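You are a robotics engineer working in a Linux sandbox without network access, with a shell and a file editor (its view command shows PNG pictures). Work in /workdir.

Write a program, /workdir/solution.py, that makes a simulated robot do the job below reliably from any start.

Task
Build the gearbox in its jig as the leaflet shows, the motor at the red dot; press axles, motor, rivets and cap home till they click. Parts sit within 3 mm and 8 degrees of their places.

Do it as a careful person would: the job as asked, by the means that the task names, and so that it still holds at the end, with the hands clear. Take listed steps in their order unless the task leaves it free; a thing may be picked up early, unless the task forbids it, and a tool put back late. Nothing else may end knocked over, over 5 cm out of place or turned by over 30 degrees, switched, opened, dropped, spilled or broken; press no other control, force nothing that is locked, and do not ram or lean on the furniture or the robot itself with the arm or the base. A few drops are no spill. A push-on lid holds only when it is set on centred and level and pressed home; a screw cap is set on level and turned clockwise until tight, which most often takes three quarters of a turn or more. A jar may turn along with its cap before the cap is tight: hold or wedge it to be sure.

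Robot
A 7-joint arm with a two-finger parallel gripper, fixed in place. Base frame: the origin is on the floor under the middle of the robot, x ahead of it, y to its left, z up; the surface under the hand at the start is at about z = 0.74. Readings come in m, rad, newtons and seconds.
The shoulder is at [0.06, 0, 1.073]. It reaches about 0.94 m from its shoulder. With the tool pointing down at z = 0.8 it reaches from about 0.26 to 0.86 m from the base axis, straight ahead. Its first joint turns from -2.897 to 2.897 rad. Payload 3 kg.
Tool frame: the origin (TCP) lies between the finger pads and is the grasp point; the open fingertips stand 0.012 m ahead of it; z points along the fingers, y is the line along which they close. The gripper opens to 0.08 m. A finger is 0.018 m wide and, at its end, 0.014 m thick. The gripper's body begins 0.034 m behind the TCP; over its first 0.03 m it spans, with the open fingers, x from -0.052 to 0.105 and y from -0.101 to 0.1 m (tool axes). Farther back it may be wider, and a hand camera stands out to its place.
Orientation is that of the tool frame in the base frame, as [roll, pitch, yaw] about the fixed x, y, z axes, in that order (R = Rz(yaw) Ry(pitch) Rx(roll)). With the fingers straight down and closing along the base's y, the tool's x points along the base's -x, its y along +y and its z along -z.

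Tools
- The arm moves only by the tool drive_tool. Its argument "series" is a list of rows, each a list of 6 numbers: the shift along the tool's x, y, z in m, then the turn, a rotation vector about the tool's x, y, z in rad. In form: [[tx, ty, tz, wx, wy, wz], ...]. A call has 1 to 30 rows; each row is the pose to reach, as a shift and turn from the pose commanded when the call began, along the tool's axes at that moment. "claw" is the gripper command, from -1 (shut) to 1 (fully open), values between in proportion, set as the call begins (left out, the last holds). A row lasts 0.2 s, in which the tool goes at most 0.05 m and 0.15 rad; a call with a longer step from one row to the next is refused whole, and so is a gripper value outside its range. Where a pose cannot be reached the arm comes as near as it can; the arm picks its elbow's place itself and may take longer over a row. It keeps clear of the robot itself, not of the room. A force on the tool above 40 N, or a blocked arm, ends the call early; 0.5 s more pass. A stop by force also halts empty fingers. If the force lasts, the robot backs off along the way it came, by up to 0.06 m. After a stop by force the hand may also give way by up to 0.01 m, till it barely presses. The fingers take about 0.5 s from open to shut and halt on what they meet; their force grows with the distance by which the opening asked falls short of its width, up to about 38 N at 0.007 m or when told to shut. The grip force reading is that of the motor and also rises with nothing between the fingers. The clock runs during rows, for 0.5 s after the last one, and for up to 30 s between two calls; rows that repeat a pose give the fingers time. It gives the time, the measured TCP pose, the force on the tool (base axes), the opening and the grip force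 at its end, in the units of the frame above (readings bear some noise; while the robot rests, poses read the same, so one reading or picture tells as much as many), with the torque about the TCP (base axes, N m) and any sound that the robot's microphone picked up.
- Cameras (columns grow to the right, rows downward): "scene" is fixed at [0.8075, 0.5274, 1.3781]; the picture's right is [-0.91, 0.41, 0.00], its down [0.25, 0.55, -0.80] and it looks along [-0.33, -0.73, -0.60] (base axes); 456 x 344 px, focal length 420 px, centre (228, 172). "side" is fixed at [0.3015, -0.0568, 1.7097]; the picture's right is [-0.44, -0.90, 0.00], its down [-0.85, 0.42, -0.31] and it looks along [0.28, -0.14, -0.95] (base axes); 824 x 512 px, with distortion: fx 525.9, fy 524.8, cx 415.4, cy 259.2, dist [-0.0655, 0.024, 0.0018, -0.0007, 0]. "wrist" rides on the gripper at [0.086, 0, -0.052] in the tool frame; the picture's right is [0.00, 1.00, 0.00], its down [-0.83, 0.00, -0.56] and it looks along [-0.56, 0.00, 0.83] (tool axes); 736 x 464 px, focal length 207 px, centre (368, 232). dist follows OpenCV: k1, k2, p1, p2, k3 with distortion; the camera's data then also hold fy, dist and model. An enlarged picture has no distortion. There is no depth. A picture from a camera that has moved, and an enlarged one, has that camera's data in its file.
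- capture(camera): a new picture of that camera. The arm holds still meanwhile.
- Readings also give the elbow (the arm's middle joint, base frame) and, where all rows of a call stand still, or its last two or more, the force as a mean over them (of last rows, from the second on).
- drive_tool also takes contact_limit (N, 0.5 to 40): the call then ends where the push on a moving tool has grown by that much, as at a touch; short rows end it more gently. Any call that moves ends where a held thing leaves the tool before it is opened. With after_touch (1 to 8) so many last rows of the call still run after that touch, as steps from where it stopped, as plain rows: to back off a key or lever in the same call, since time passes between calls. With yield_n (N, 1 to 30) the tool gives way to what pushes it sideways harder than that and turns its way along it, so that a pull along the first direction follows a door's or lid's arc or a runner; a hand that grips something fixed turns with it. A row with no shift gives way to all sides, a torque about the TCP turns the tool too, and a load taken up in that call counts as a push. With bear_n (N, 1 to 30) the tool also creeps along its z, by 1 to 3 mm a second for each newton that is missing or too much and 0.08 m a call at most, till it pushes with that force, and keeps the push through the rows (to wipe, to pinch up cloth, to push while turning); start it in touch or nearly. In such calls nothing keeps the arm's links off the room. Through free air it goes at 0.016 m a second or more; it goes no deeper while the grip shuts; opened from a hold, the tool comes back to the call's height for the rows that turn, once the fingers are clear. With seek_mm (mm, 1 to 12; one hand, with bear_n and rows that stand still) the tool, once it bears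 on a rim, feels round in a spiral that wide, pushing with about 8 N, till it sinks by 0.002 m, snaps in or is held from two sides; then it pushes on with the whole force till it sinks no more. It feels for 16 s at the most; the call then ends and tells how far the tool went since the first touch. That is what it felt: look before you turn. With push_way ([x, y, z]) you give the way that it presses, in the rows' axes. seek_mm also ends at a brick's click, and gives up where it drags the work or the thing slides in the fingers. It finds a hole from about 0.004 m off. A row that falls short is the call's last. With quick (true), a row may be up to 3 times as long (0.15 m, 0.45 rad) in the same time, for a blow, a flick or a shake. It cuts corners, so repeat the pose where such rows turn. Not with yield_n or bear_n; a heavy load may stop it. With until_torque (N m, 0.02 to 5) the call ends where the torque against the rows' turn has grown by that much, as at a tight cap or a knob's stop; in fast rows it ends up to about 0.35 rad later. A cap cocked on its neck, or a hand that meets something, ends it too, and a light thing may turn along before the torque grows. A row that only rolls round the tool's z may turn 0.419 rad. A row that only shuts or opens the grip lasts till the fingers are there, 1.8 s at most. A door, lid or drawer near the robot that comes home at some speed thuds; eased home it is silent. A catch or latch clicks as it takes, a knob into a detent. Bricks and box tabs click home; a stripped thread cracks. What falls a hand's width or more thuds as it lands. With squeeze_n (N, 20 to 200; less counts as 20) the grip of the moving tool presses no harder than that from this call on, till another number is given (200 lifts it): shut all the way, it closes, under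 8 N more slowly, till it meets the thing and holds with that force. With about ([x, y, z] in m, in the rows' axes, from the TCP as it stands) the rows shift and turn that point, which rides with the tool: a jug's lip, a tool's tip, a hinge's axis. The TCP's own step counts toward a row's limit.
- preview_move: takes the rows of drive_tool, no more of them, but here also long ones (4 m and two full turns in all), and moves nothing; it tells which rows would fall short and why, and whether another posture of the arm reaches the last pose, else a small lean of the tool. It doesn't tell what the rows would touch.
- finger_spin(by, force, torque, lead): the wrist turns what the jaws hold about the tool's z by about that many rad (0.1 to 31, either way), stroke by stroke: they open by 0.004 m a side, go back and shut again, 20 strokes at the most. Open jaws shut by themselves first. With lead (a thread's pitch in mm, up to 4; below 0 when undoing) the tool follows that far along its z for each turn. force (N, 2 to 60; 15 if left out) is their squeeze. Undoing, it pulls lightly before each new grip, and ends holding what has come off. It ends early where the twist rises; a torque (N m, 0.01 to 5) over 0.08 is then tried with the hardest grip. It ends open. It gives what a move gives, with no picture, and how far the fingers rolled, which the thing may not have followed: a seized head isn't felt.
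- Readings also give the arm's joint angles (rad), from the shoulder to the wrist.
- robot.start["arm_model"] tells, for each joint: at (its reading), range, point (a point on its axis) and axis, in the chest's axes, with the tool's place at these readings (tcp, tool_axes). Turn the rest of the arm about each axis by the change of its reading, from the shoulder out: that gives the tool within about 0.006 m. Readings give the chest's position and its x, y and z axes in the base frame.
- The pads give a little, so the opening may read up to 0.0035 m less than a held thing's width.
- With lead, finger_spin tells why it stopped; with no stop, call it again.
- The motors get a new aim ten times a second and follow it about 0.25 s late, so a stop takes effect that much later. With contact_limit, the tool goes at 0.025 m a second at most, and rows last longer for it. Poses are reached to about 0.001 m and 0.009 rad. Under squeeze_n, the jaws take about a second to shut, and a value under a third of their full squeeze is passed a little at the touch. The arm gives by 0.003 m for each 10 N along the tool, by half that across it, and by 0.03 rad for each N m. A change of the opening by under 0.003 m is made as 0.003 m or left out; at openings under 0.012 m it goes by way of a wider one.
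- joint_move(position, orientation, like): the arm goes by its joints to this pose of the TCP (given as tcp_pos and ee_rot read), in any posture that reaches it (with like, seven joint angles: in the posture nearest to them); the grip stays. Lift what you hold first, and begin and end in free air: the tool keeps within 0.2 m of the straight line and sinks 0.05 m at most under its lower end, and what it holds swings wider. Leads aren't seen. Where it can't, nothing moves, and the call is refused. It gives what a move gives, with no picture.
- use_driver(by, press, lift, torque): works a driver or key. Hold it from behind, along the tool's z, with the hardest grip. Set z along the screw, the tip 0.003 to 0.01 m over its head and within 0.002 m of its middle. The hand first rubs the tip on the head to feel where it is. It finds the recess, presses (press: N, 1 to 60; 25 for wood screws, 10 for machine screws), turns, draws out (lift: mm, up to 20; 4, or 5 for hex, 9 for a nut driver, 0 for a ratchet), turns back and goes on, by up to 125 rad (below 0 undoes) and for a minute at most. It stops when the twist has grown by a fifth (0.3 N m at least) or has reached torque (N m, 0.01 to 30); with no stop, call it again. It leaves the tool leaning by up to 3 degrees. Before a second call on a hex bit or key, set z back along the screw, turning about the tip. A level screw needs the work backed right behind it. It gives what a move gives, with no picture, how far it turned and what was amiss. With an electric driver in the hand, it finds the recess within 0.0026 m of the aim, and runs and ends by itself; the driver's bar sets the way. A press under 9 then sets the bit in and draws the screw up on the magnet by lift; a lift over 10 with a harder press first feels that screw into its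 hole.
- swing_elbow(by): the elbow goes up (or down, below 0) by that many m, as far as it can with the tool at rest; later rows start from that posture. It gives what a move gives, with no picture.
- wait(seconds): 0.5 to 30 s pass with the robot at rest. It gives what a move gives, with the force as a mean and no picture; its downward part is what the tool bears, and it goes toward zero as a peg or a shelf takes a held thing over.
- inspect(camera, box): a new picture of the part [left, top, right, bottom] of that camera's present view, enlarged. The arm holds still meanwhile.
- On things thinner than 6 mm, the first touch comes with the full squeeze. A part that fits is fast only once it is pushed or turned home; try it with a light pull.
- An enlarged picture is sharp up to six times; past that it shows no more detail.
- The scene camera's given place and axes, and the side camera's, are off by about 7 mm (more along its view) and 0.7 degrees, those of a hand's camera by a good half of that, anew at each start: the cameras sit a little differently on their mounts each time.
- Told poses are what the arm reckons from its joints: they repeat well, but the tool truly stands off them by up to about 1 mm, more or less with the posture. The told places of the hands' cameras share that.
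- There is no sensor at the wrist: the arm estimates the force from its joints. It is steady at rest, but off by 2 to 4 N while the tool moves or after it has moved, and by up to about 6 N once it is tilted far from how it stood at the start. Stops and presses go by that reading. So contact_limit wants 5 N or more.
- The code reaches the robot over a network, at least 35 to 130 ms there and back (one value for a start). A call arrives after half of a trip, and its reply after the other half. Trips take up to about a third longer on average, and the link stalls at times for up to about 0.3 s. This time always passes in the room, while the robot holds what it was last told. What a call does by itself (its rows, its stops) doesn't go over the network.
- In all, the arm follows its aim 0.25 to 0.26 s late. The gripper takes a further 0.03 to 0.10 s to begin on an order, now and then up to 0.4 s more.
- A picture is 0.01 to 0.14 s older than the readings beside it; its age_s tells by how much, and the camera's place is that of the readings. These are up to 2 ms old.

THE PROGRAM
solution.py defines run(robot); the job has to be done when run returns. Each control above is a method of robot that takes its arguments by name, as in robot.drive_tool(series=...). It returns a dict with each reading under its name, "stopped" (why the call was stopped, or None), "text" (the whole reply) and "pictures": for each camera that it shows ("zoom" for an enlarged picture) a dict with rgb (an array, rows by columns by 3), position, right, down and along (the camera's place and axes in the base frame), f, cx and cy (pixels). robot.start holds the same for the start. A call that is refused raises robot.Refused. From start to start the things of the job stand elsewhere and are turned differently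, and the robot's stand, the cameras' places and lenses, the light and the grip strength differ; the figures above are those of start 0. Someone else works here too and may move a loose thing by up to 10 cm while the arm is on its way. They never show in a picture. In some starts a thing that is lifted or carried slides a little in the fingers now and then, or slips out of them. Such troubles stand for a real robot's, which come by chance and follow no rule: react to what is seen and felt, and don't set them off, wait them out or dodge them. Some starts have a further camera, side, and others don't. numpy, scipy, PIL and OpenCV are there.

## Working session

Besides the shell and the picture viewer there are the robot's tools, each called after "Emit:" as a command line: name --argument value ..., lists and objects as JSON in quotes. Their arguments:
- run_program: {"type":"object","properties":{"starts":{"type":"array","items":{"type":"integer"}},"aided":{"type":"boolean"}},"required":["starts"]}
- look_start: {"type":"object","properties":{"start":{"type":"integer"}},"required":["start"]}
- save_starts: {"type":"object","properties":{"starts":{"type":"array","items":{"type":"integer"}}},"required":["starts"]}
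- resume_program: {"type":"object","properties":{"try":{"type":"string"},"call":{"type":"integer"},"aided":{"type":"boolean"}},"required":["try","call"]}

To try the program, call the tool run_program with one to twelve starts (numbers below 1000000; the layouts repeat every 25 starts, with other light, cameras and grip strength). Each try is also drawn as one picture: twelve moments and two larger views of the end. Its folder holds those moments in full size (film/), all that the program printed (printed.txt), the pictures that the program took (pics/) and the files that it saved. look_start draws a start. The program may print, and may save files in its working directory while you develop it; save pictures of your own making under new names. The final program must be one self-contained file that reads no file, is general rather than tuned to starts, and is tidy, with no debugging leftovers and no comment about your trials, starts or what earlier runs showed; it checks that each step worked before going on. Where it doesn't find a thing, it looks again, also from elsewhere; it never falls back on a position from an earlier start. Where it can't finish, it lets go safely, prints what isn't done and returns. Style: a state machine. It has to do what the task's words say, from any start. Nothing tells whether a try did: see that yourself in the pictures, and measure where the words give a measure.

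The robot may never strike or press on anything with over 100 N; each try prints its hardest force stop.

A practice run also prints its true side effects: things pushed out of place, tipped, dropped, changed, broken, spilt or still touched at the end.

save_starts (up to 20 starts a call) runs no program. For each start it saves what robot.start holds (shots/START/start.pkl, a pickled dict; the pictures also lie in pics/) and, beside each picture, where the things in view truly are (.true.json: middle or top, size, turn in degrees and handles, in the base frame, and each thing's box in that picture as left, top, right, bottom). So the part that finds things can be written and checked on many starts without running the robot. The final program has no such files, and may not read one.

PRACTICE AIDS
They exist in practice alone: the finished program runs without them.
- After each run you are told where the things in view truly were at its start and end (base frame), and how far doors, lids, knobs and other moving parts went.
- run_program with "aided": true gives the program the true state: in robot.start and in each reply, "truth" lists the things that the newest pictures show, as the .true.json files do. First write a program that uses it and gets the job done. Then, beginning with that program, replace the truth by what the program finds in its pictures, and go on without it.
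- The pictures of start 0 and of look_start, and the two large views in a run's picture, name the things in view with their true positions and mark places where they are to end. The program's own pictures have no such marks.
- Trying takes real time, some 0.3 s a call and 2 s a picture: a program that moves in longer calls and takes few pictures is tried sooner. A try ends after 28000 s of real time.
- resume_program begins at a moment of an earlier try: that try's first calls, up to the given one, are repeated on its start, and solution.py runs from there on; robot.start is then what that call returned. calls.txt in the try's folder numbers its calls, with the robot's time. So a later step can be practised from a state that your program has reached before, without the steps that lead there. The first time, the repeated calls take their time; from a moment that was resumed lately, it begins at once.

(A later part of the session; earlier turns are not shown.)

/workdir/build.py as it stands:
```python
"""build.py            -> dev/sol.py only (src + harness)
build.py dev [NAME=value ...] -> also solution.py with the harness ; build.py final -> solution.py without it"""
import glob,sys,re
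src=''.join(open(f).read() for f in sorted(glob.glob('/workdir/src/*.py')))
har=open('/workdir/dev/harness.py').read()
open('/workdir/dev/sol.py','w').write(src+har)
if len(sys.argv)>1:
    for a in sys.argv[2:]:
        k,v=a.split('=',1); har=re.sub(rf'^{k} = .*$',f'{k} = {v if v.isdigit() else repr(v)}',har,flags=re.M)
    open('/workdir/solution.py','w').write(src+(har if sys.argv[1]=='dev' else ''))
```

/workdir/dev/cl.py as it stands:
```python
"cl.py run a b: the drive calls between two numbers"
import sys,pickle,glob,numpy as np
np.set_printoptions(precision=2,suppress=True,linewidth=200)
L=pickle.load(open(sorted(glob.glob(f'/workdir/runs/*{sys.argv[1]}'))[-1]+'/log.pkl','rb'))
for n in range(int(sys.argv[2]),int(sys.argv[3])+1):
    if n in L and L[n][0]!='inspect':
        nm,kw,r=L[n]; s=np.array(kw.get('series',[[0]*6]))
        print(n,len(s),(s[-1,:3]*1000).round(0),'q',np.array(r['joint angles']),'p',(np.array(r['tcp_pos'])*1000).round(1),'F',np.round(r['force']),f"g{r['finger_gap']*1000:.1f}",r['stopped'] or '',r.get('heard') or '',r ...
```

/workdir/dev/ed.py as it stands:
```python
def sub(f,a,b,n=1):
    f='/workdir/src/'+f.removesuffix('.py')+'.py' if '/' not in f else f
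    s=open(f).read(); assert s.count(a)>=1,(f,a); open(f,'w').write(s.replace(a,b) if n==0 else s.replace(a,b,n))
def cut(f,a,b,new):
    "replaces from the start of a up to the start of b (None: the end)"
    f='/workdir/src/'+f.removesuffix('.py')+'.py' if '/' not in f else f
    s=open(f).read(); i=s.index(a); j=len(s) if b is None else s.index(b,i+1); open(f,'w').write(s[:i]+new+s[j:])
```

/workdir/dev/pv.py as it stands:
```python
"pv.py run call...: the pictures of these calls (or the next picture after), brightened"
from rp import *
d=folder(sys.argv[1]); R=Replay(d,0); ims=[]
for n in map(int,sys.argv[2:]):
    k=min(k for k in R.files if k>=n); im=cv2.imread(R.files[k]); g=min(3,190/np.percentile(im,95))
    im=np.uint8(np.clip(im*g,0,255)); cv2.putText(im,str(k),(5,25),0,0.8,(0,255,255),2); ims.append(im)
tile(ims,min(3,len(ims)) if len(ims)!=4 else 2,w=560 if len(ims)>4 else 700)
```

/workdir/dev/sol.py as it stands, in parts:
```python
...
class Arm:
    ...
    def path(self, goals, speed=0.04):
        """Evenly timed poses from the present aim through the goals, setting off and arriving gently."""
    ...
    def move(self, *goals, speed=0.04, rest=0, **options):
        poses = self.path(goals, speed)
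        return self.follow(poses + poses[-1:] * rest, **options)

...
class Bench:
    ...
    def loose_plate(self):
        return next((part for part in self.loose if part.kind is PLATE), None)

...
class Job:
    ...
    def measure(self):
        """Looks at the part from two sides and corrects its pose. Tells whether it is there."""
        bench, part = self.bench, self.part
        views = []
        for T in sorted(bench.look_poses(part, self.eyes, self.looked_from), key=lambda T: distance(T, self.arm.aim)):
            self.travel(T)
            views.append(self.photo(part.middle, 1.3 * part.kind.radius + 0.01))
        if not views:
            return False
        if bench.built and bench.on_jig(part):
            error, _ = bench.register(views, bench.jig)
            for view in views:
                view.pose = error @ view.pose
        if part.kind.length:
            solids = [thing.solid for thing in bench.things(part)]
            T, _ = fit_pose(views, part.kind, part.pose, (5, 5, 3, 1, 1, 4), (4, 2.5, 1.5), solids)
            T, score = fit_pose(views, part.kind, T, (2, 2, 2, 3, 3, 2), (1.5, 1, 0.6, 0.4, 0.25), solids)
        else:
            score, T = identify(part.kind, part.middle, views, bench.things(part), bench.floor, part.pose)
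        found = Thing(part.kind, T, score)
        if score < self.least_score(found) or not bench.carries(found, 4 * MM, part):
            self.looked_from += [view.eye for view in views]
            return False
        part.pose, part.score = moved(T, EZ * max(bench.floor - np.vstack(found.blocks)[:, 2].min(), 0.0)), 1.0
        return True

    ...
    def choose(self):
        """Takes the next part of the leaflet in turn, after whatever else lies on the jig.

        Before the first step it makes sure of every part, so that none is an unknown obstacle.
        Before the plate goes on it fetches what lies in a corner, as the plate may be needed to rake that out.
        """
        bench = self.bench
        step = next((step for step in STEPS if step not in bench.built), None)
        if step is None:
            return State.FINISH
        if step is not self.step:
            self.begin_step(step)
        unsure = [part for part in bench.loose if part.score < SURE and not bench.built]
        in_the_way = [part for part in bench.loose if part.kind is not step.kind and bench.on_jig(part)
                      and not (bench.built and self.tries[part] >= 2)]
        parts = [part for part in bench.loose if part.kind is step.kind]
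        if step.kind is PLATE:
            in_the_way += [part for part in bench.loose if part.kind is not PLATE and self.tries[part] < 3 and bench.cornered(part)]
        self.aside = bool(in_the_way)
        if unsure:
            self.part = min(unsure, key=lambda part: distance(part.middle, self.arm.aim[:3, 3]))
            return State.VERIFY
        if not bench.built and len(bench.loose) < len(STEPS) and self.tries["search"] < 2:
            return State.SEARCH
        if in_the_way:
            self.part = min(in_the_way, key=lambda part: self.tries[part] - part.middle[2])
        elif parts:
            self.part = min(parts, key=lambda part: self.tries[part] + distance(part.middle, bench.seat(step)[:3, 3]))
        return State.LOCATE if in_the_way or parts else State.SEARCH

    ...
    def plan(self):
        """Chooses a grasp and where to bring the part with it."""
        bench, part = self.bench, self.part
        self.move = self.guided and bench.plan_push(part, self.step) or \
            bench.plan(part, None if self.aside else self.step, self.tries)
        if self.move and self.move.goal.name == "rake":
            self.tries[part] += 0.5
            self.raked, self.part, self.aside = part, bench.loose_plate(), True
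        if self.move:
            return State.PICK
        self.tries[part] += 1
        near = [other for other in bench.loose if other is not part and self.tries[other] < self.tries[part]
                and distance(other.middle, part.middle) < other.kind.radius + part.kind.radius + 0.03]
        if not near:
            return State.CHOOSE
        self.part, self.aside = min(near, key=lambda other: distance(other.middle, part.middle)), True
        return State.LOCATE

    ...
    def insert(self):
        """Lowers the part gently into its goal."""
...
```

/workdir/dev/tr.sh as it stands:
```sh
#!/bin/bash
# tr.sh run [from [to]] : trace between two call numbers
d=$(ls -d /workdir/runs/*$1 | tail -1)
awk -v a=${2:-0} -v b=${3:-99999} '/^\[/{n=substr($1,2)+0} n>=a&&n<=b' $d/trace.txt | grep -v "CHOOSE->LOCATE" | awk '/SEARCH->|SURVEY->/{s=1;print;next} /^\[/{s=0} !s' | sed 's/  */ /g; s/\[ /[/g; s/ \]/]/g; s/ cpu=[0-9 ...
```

```bash
cd /workdir && python - <<'E'
import sys; sys.path.insert(0,'/workdir/dev')
from ed import *
sub('j_job','''        bench, part = self.bench, self.part
        self.move = self.guided and''','''        bench = self.bench
        self.part = part = self.raked or self.part
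        self.move = self.guided and''')
sub('j_job','''        if self.move and self.move.goal.name == "rake":
            self.tries[part] += 0.5
            self.raked, self.part, self.aside = part, bench.loose_plate(), True
''','''        self.raked = part if self.move and self.move.goal.name == "rake" else None
        if self.raked:
            self.tries[part] += 0.5
            self.part, self.aside = bench.loose_plate(), True
''')
sub('j_job','''        self.aside = bool(in_the_way)
''','''        self.aside, self.raked = bool(in_the_way), None
''')
E
python build.py dev RESUME=/workdir/runs/023_start19/snaps/0350_CHOOSE.pkl; ls runs/021_start7/snaps | tr '\n' ' ' | grep -o "05[3-9][0-9]_[A-Z]*" | tr '\n' ' '
```

```text
0531_CHOOSE 0531_LOCATE 0535_PICK 0535_PLAN 0540_INSERT 0541_PRESS 0543_RELEASE 0545_CHECK 0547_CHOOSE 0547_LOCATE 0551_PICK 0551_PLAN 0557_CARRY 0558_ALIGN 0561_INSERT 0562_RELEASE 0564_CHECK 0566_CHOOSE 0566_LOCATE 0570_CHOOSE 0570_LOCATE 0570_PLAN 0574_CHOOSE 0574_LOCATE 0574_PLAN 0578_CHOOSE 0578_LOCATE 0578_PLAN 0582_CHOOSE 0582_LOCATE 0582_PLAN 0582_SEARCH 
```

Emit:
resume_program --try "023_start19" --call 350

```text
start 19: the program ran to its end; ended at 1347 s after 366 calls; force stops 0; side effects: none; picture: runs/031_start19/film.png
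truly, at the start (base frame, m): grey gear case middle [0.39, 0.061, 0.757], turned 32.0 degrees; white gear middle [0.775, -0.002, 0.758], turned -90.0 degrees; white gear middle [0.775, -0.052, 0.758], turned -90.0 degrees; white gear middle [0.775, -0.102, 0.758], turned -90.0 degrees; orange output gear middle [0.764, -0.218, 0.762], turned 81.0 degrees; long red sleeve middle [0.715, 0.088, 0.748], turned -89.0 degrees; middle yellow sleeve middle [0.641, -0.065, 0.752], turned -4.0 degrees; short blue sleeve middle [0.713, -0.085, 0.75], turned -111.0 degrees; blue top plate middle [0.442, -0.191, 0.75], turned -116.0 degrees; black feed roller middle [0.849, -0.308, 0.746], turned 177.0 degrees; small motor middle [0.699, -0.027, 0.754], turned -166.0 degrees; black push rivet middle [0.814, -0.319, 0.745], turned 95.0 degrees; black push rivet middle [0.414, -0.161, 0.745], turned 137.0 degrees; black push rivet middle [0.63, -0.29, 0.745], turned -156.0 degrees; black push rivet middle [0.703, -0.119, 0.751], turned -24.0 degrees; green shaft cap middle [0.525, -0.144, 0.744], turned 137.0 degrees
truly, at the end (base frame, m): grey gear case middle [0.62, 0.148, 0.765], turned -90.0 degrees; white gear middle [0.62, 0.178, 0.762], turned -45.0 degrees; white gear middle [0.62, 0.154, 0.766], turned -45.0 degrees; white gear middle [0.62, 0.13, 0.77], turned -30.0 degrees; orange output gear middle [0.62, 0.106, 0.787], turned 125.0 degrees; middle yellow sleeve middle [0.62, 0.154, 0.775], turned 42.0 degrees; short blue sleeve middle [0.62, 0.13, 0.777], turned -93.0 degrees; blue top plate middle [0.62, 0.148, 0.783], turned -90.0 degrees; black feed roller middle [0.62, 0.107, 0.791], turned -113.0 degrees; steel axle middle [0.62, 0.13, 0.769], turned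 -46.0 degrees; small motor middle [0.62, 0.201, 0.772], turned 92.0 degrees; black push rivet middle [0.641, 0.087, 0.784], turned 135.0 degrees; black push rivet middle [0.599, 0.208, 0.784], turned 105.0 degrees; black push rivet middle [0.599, 0.087, 0.784], turned -137.0 degrees; black push rivet middle [0.641, 0.208, 0.784], turned 31.0 degrees; green shaft cap middle [0.62, 0.106, 0.802], turned 167.0 degrees
The gearbox is built.
built 20 cpu 144 {'SEARCH': 2, 'LOCATE': 19, 'PICK': 18, 'PRESS': 5}
```

```bash
cd /workdir && W=210 dev/tr.sh 031_start19 350 520 | head -90
```

```text
[350] LOCATE->PLAN rivet b=[192.04 94.15 5.87] t90 t=604
 identify rivet score=0.85 d=[0.07 -0.41 0.28] tilt=90
[354] PLAN->LOCATE roller b=[182.1 130. 5.37] t0 t=604
[354] LOCATE->PLAN roller b=[180.94 129.75 6.79] t0 t=639
 identify roller score=0.86 d=[-0.25 1.16 1.42] tilt=0
[358] PLAN->PICK plate b=[63.69 -277.53 10.79] t0 goal=rake cost=9.6 w=54.0 rough=False tilt 42->7 lift=40.5 mid=[32.05 -0. 41.55] t=639
[358] PICK->CARRY plate b=[63.69 -277.53 10.79] t0 gap=52.9 t=656
 fit plate met=0.98 d=[-0.12 0.51 -0.03] r=[-0.15 -0.14 0.03]
[364] CARRY->ALIGN plate b=[63.69 -277.53 10.79] t0 t=661
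[365] ALIGN->INSERT plate b=[160.72 114.54 77.94] t35 t=664
 register met=0.53 d=[1.21 -0.72 1.04] r=-0.14
 hand 0.93 0.95 0.95 0.94 0.47 0.93 0.93 0.93 d=[0.04 -0.16 0.37] r=[0.13 -0.01 -0.23]
[368] INSERT->RAKE plate b=[160.72 114.54 77.94] t35 t=666
[369] RAKE->CARRY plate b=[160.72 114.54 77.94] t35 t=676
[372] CARRY->INSERT plate b=[160.72 114.54 77.94] t35 t=681
[373] INSERT->RELEASE plate b=[160.72 114.54 77.94] t35 t=684
[374] RELEASE->CHOOSE plate b=[63.92 -276.88 11.59] t0 t=687
[376] LOCATE->PLAN rivet b=[33.82 -305.81 5.33] t90 t=697
 identify rivet score=0.78 d=[-0.14 -0.39 0.49] tilt=90
[380] PLAN->PICK rivet b=[33.82 -305.81 5.33] t90 goal=aside cost=11.5 w=16.5 rough=True tilt 4->4 lift=6.5 mid=[-5.12 -0.67 8.79] t=697
[380] PICK->CARRY rivet b=[33.82 -305.81 5.33] t90 gap=15.1 t=712
 fit rivet met=0.90 d=[-0.24 0.11 0.06] r=[-0.01 0.01 -0.04]
[386] CARRY->INSERT rivet b=[33.82 -305.81 5.33] t90 t=716
[387] INSERT->RELEASE rivet b=[33.82 -305.81 5.33] t90 t=718
[388] RELEASE->CHOOSE rivet b=[-327.87 -245.67 7.26] t90 t=721
[390] LOCATE->PLAN rivet b=[192.32 92.84 5.73] t90 t=733
 identify rivet score=0.74 d=[-1.31 -0.28 -0.15] tilt=90
[394] PLAN->PICK plate b=[63.92 -276.88 11.59] t0 goal=rake cost=6.3 w=54.0 rough=False tilt 16->12 lift=28.5 mid=[-53.59 0. 24.01] t=733
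[394] PICK->CARRY plate b=[63.92 -276.88 11.59] t0 gap=53.6 t=760
 fit plate met=0.99 d=[-1.14 -1.7 -0.7] r=[-0.52 -0.01 -0.48]
[401] CARRY->ALIGN plate b=[63.92 -276.88 11.59] t0 t=768
[403] ALIGN->INSERT plate b=[164.23 83.5 71.2] t28 t=772
 register met=0.89 d=[0.42 0.13 -0.04] r=-0.17
 hand 0.97 0.98 0.72 0.40 0.23 0.33 0.47 0.97 d=[-0.02 0.46 -0.67] r=[0.19 -0.43 -0.48]
[406] INSERT->RAKE plate b=[164.23 83.5 71.2] t28 t=773
[407] RAKE->CARRY plate b=[164.23 83.5 71.2] t28 t=784
[411] CARRY->INSERT plate b=[164.23 83.5 71.2] t28 t=791
[412] INSERT->RELEASE plate b=[164.23 83.5 71.2] t28 t=794
[413] RELEASE->CHOOSE plate b=[64. -276.69 11.91] t0 t=796
[415] LOCATE->PLAN plate b=[61.52 -275.41 10.92] t0 t=808
 fit plate met=0.96 d=[1.07 2.36 -0.62] r=[-0.55 -0.96 -0.82]
 fit plate met=0.92 d=[0.21 0.12 -0.37] r=[0.28 0.76 -0.05]
[419] PLAN->PICK plate b=[61.52 -275.41 10.92] t0 goal=seat cost=0.2 w=54.0 rough=False tilt 4->4 lift=0.0 mid=[0.24 -0. 6.96] t=808
[419] PICK->CARRY plate b=[61.52 -275.41 10.92] t0 gap=53.6 t=820
 fit plate met=0.89 d=[-0.01 0.55 0.06] r=[0.06 0.09 -0.03]
[425] CARRY->ALIGN plate b=[61.52 -275.41 10.92] t0 t=824
[426] ALIGN->INSERT plate b=[-275.79 -101.19 74.05] t0 seat[1.12 30.21 0.37] t=826
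 register met=0.75 d=[-0.29 0.1 -0.26] r=-0.08
 hand 0.93 0.95 0.95 0.69 0.27 0.93 0.93 0.93 d=[0.07 0. -0.12] r=[0.21 -0.06 -0.07]
[429] INSERT->RELEASE plate b=[-275.79 -101.19 74.05] t0 seat[1.12 30.21 0.37] t=831
[430] RELEASE->CHECK plate b=[-275.23 -100.38 43.71] t0 seat[0.24 -0.13 0.29] t=834
[432] CHECK->CHOOSE plate b=[-275.34 -100.17 43.84] t0 seat[0. 0. 0.] t=834
 register met=0.67 d=[-0.25 0.15 -0.22] r=-0.27
 fit plate met=0.89 d=[0.01 -0.24 -0.17] r=[-0.16 -0.16 -0.46]
[434] LOCATE->PLAN rivet b=[-327.92 -245.37 5.07] t90 t=840
 identify rivet score=0.84 d=[0.3 0.04 -2.48] tilt=90
[438] PLAN->PICK rivet b=[-327.92 -245.37 5.07] t90 goal=holder cost=7.7 w=9.5 rough=False tilt 50->40 lift=2.0 mid=[-1.94 0. 13.87] t=840
[438] PICK->CARRY rivet b=[-327.92 -245.37 5.07] t90 gap=8.3 t=854
 fit rivet met=0.94 d=[-0.72 0.1 0.07] r=[0.23 0.01 0.2]
[444] CARRY->ALIGN rivet b=[-327.92 -245.37 5.07] t90 t=860
[445] ALIGN->INSERT rivet b=[17.42 -57.91 36.15] t0 t=862
 register met=0.69 d=[0.15 0.01 -0.5] r=-0.07
 hand 0.93 0.94 0.94 0.63 0.60 0.50 0.92 0.92 d=[0.19 0. 0.06] r=[-0.22 -0.3 0.19]
[448] INSERT->RELEASE rivet b=[17.42 -57.91 36.15] t0 t=864
[449] RELEASE->LOCATE rivet b=[18.63 -58.04 16.78] t0 t=867
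[451] LOCATE->PLAN rivet b=[18.55 -57.87 17.62] t0 t=873
 identify rivet score=0.78 d=[0.17 0.08 0.84] tilt=0
[455] PLAN->PICK rivet b=[18.55 -57.87 17.62] t0 goal=seat cost=0.3 w=9.5 rough=False tilt 0->0 lift=0.0 mid=[0. 0. 14.] t=873
[455] PICK->CARRY rivet b=[18.55 -57.87 17.62] t0 gap=8.3 t=885
 fit rivet met=0.92 d=[-0.16 -0.04 0.13] r=[-0.01 -0.02 0.]
[461] CARRY->ALIGN rivet b=[18.55 -57.87 17.62] t0 t=890
[462] ALIGN->INSERT rivet b=[-336.14 -120.31 63.82] t0 seat[0.9 19.46 0.22] t=892
 register met=0.73 d=[-0.6 0.35 -0.29] r=0.12
 hand 0.93 0.94 0.94 0.47 0.47 0.35 0.93 0.93 d=[0.11 0.03 -0.13] r=[0.09 -0.12 -0.]
[465] INSERT->PRESS rivet b=[-336.14 -120.31 63.82] t0 seat[0.9 19.46 0.22] t=895
 #466 ['contact_limit=7'] row 11: the force on the tool p=[600.6 207.9 802.5] F=[0. -1. 1.] 
[466] PRESS->RELEASE rivet b=[-336.14 -120.31 63.82] t0 seat[0.9 19.46 0.22] t=900
 #468 [] p=[600.2 207.8 799.3] F=[-0. -2. 13.] 
 #469 [] snap p=[599.7 207.9 797.9] F=[-1. -1. 16.] 
[470] RELEASE->CHECK rivet b=[-336.17 -121.74 44.56] t0 seat[0.67 0.19 0.44] t=903
[472] CHECK->CHOOSE rivet b=[-335.85 -121.16 44.37] t0 seat[0. 0. 0.] t=903
 register met=0.71 d=[-0.6 0.24 0.08] r=0.32
 fit rivet met=0.89 d=[-0.06 -0.03 0.07] r=[0.07 -0.28 0.]
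[474] LOCATE->PLAN rivet b=[-8.64 -17.06 11.42] t90 t=909
 identify rivet score=0.67 d=[0.18 0.2 0.02] tilt=90
[478] PLAN->PICK rivet b=[-8.64 -17.06 11.42] t90 goal=seat cost=5.7 w=9.5 rough=False tilt 50->40 lift=4.0 mid=[-1.02 -0. 15.06] t=909
[478] PICK->CARRY rivet b=[-8.64 -17.06 11.42] t90 gap=8.3 t=924
 fit rivet met=0.91 d=[-0.45 0.32 0.05] r=[0.15 -0.06 -0.07]
[484] CARRY->ALIGN rivet b=[-8.64 -17.06 11.42] t90 t=932
[485] ALIGN->INSERT rivet b=[-335.56 -78.83 64.22] t0 seat[0.43 19.85 0.09] t=934
```

View /workdir/runs/031_start19/film.png

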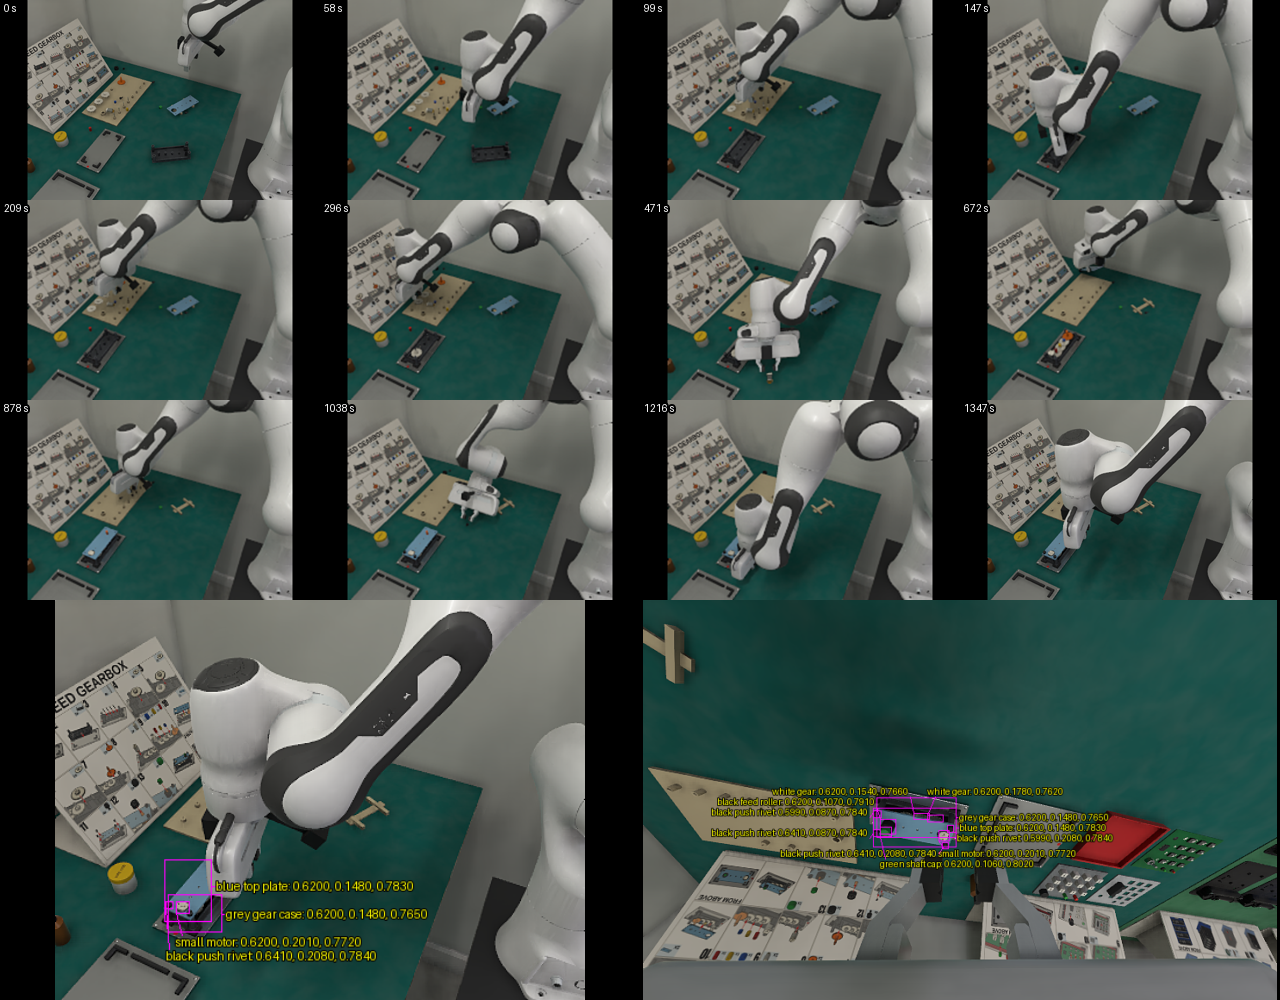

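```bash
cd /workdir && W=200 dev/tr.sh 031_start19 500 720 | grep -v "^ \(reg\|hand\|fit\)" | grep -E "LOCATE->|SEARCH|PLAN->|identify" | head -50; cd dev; python pv.py 031_start19 367 405
```

```text
[507] LOCATE->PLAN rivet b=[162.32 -90.09 5.77] t90 t=971
 identify rivet score=0.79 d=[0.32 0.12 0.18] tilt=90
[511] PLAN->PICK rivet b=[162.32 -90.09 5.77] t90 goal=lying cost=10.8 w=9.5 rough=False tilt 12->12 lift=5.4 mid=[2.85 0. 9.89] t=971
[522] LOCATE->PLAN rivet b=[-327.95 -246.02 5.26] t90 t=1003
 identify rivet score=0.80 d=[0.23 0.35 -0.27] tilt=90
[526] PLAN->PICK rivet b=[-327.95 -246.02 5.26] t90 goal=lying cost=13.5 w=9.5 rough=False tilt 0->0 lift=5.4 mid=[4.5 -0. 7.85] t=1003
[536] LOCATE->PLAN rivet b=[-100.17 -189.63 5.07] t90 t=1030
 identify rivet score=0.77 d=[0.64 0.05 -0.9] tilt=90
[540] PLAN->PICK rivet b=[-100.17 -189.63 5.07] t90 goal=seat cost=5.4 w=9.5 rough=False tilt 50->40 lift=4.0 mid=[-2.6 -0. 14.43] t=1030
[555] PLAN->PICK rivet b=[-214.87 -121.32 45.8] t0 seat[0.14 1.49 0.27] goal=home cost=0.3 w=9.5 rough=False tilt 0->0 lift=0.0 mid=[-0. 0. 14.] t=1059
[568] LOCATE->SEARCH rivet b=[168.37 26.93 5.73] t90 t=1086
 identify rivet score=-0.20 d=[12.24 5.54 2.52] tilt=116
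[572] SEARCH->CHOOSE rivet b=[168.37 26.93 5.73] t90 roller[181 60 7]; cap[16 -195 5].99; rivet[169 75 5].51 fix=[-0.27 -0.79 -0.63][0.51 0.21 0.04] t=1114
[590] LOCATE->CHOOSE rivet b=[169.18 75.35 5.04] t90 t=1127
 identify rivet score=0.46 d=[-9.27 8.56 5.48] tilt=77
[594] LOCATE->CHOOSE rivet b=[156.45 64.88 17.28] t90 t=1136
 identify rivet score=0.44 d=[7.37 -8.74 -5.27] tilt=111
[598] LOCATE->PLAN rivet b=[192.65 58.72 5.58] t89 t=1146
 identify rivet score=0.59 d=[-0.87 -0.28 2.98] tilt=89
[602] PLAN->PICK rivet b=[192.65 58.72 5.58] t89 goal=lying cost=10.7 w=9.5 rough=False tilt 16->15 lift=5.4 mid=[10.77 -0. 7.19] t=1146
[608] CARRY->SEARCH rivet b=[192.65 58.72 5.58] t89 t=1169
[611] SEARCH->CHOOSE rivet b=[192.65 58.72 5.58] t89 roller[181 60 7]; cap[16 -195 5].99; rivet[-303 -174 5].43 fix=[-0.27 -0.79 -0.63][0.51 0.21 0.04] t=1193
[629] LOCATE->PLAN rivet b=[-303.29 -173.3 5.02] t90 t=1202
 identify rivet score=0.84 d=[0.37 0.71 -0.72] tilt=90
[633] PLAN->PICK rivet b=[-303.29 -173.3 5.02] t90 goal=aside cost=11.3 w=13.9 rough=True tilt 4->4 lift=6.5 mid=[0.86 -1.19 8.4] t=1202
[643] LOCATE->PLAN rivet b=[-369.48 -255.98 5.02] t90 t=1231
 identify rivet score=0.82 d=[-2.06 1.29 -1.65] tilt=90
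[647] PLAN->PICK rivet b=[-369.48 -255.98 5.02] t90 goal=seat cost=6.0 w=9.5 rough=False tilt 50->40 lift=4.0 mid=[-2.59 -0. 14.42] t=1231
[662] PLAN->PICK rivet b=[-214.79 -79.19 45.95] t0 seat[0.05 1.63 0.14] goal=home cost=0.3 w=9.5 rough=False tilt 0->0 lift=0.0 mid=[0. 0. 14.] t=1258
[675] LOCATE->PLAN roller b=[166.48 71.17 6.72] t0 t=1287
 identify roller score=0.77 d=[11.15 14.49 -0.08] tilt=0
[679] PLAN->PICK roller b=[166.48 71.17 6.72] t0 goal=seat cost=1.2 w=21.0 rough=False tilt 12->12 lift=0.0 mid=[7.03 -0. 7.92] t=1287
[694] LOCATE->PLAN cap b=[16.44 -194.5 4.84] t0 t=1320
 identify cap score=0.88 d=[0.25 -0.19 -0.63] tilt=0
[698] PLAN->PICK cap b=[16.44 -194.5 4.84] t0 goal=seat cost=0.2 w=14.0 rough=False tilt 0->0 lift=0.0 mid=[0. -0. 8.3] t=1320
```

View /workdir/m.png

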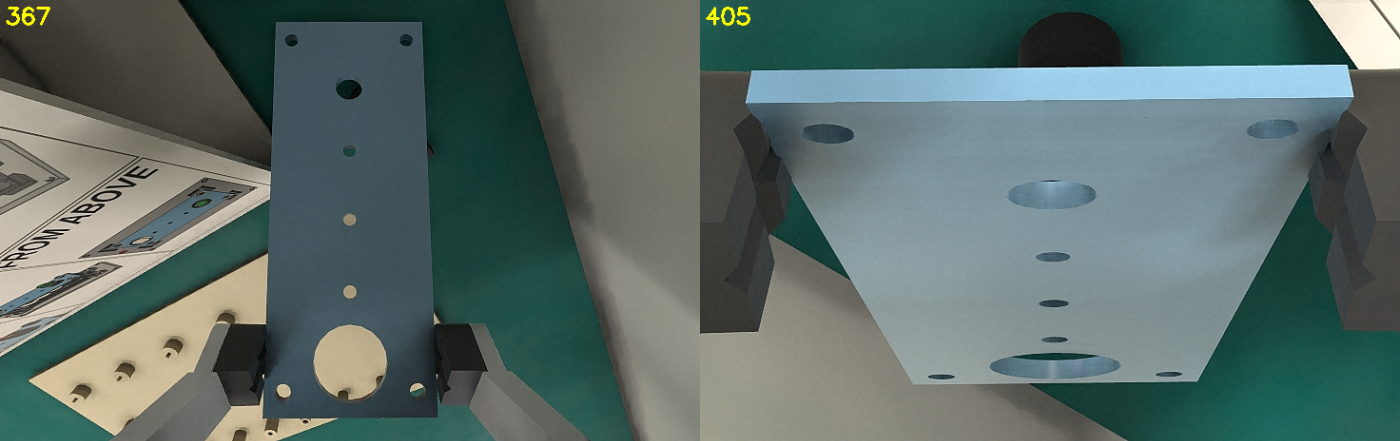

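```bash
cd /workdir && W=230 dev/tr.sh 031_start19 598 611 | head -30; python dev/cl.py 031_start19 603 611 | cut -c1-200; cat dev/an.py | head -40
```

```text
[598] LOCATE->PLAN rivet b=[192.65 58.72 5.58] t89 t=1146
 identify rivet score=0.59 d=[-0.87 -0.28 2.98] tilt=89
[602] PLAN->PICK rivet b=[192.65 58.72 5.58] t89 goal=lying cost=10.7 w=9.5 rough=False tilt 16->15 lift=5.4 mid=[10.77 -0. 7.19] t=1146
[602] PICK->CARRY rivet b=[192.65 58.72 5.58] t89 gap=8.6 t=1159
 fit rivet met=0.99 d=[-0.63 0.48 -0.06] r=[0. -0. -0.03]
[608] CARRY->SEARCH rivet b=[192.65 58.72 5.58] t89 t=1169
 #610 [] row 7: the held thing left th thud p=[526.9 176.8 870.6] F=[0. 0. 1.] 
[611] SEARCH->CHOOSE rivet b=[192.65 58.72 5.58] t89 roller[181 60 7]; cap[16 -195 5].99; rivet[-303 -174 5].43 fix=[-0.27 -0.79 -0.63][0.51 0.21 0.04] t=1193
603 19 [-102.   47.   78.] q [ 0.05  1.38 -0.87  0.94  0.68  1.05  1.23] p [ 777.5 -328.6  779.8] F [ 1. -0.  1.] g16.2   
605 3 [ 3. -1.  9.] q [ 0.04  1.4  -0.86  0.93  0.68  1.04  1.23] p [ 777.1 -328.9  770.2] F [ 2. -1.  1.] g16.2   
606 8 [ 4. -0. 14.] q [ 0.03  1.43 -0.85  0.9   0.67  1.03  1.24] p [ 776.9 -328.5  755.3] F [0. 0. 1.] g16.2   
607 1 [0. 0. 0.] q [ 0.03  1.43 -0.85  0.9   0.67  1.03  1.24] p [ 776.8 -328.5  755.3] F [1. 1. 0.] g8.6   
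608 6 [-10.   0. -34.] q [ 0.07  1.38 -0.91  0.94  0.7   1.07  1.21] p [ 777.4 -328.5  790.4] F [ 0.  0. -2.] g8.6   
609 26 [ 354. -251. -185.] q [ 0.62  0.42 -0.47  2.09  0.39  0.81 -1.  ] p [611.5 105.1 870.2] F [ 0. -0. -2.] g8.6   
610 16 [  8. 158. 128.] q [ 0.59  0.24 -0.27  2.34  0.43  0.68 -1.65] p [526.9 176.8 870.6] F [0. 0. 1.] g0.0 stopped in row 7: the held thing left the tool; the commanded pose is now the measured one
611 6 [ -5.   3. -29.] q [ 0.6   0.17 -0.28  2.34  0.37  0.74 -1.6 ] p [526.8 176.4 900.5] F [ 0. -0. -1.] g0.0   
"an.py run...: one line per pick, with what was unusual"
import sys,glob,re
def rows(d):
    R=[]
    for l in open(d+'/trace.txt'):
        m=re.match(r'\[(\d+)\] (\w+)->(\w+) (.*)',l)
        if m: R.append([int(m[1]),m[2],m[3],m[4],[]])
        elif R: R[-1][4].append(l.strip())
    return R
def num(s): return re.sub(r'\s+',' ',re.sub(r'(\.\d)\d+',r'\1',s)).replace('[ ','[').replace(' ]',']')
def summary(d,lo=0,hi=1e9):
    out=[]; last=None
    for n,a,b,s,sub in rows(d):
        if not lo<=n<=hi: continue
        name=s.split(' b=')[0]; t=' '.join(sub); seat=re.search(r'seat\[(.*?)\]',s); tilt=re.search(r' t(\d+) ',s)
        if a in('LOCATE',) and (name!=last): out.append(f'\n{n} {name}:'); last=name
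        if a=='LOCATE':
            sc=re.findall(r'score=([-\d.]+)',t) or re.findall(r'fit \w+ met=([\d.]+)',t)[-1:] or ['-']
            out.append(f'L{n}({sc[0][1:]} t{tilt[1]})'+('' if b=='PLAN' else '>'+b))
        elif a=='PLAN':
            m=re.search(r'goal=(\w+) cost=([\d.]+).*tilt (\S+)',s); out.append(f'{m[1]}{m[2]},{m[3].replace("->","/")}' if m and b=='PICK' else 'noplan')
        elif a=='PICK':
            if b not in('CARRY','INSERT'): out.append(f"pick{n}>{b}[{' '.join(re.findall(r'met=[\d.]+|stop\w*|row.{12}',t))} {re.search(r'gap=\S+',s)[0]}]")
        elif a=='ALIGN':
            m=re.search(r'hand (\S+) (.*?) d=\[(.*?)\] r=\[(.*?)\]',t); dd=max(abs(float(x)) for x in m[3].split()); rr=max(abs(float(x)) for x in m[4].split()); rg=re.search(r'register met=(\S+)',t)[1]
            if dd>1 or rr>2.5 or float(m[1])<.5 or float(rg)<.45: out.append(f'A{n}(h{m[1][1:]} d{dd:.1f} r{rr:.0f} g{rg[1:]})')
        elif a=='INSERT' and b in('ALIGN','WITHDRAW'): out.append('x')
        elif a=='PRESS':
            F=re.findall(r'F=\[.*?([-\d.]+)\s*\]',t); out.append('P'+(F and str(int(max(map(float,F)))) or ''))
        elif a=='CHECK' and b!='CHOOSE': out.append(f'C({num(seat[1]) if seat else ""})' +('' if b=='PLAN' else '>'+b))
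        elif a=='SEARCH': out.append(f'SEARCH{n}')
        elif b=='SEARCH' and a not in('CHOOSE',): out.append(f'{a}{n}>SEARCH')
        for w in re.findall(r'\b(snap|pop|thud|crack\w*|Traceback|blocked|left the|leaves)\b',t): out.append({'snap':'*'}.get(w,w.upper()+str(n)))
    return ' '.join(out)
if __name__=='__main__':
    args=[a for a in sys.argv[1:] if not a.isdigit() or a.startswith('0')]; lim=[int(a) for a in sys.argv[1:] if a not in args]
    for a in args:
        for d in sorted(glob.glob(f'/workdir/runs/{a}' if '_' in a else f'/workdir/runs/{a}_*')): print('==',d.split('/')[-1],summary(d,*lim))
```

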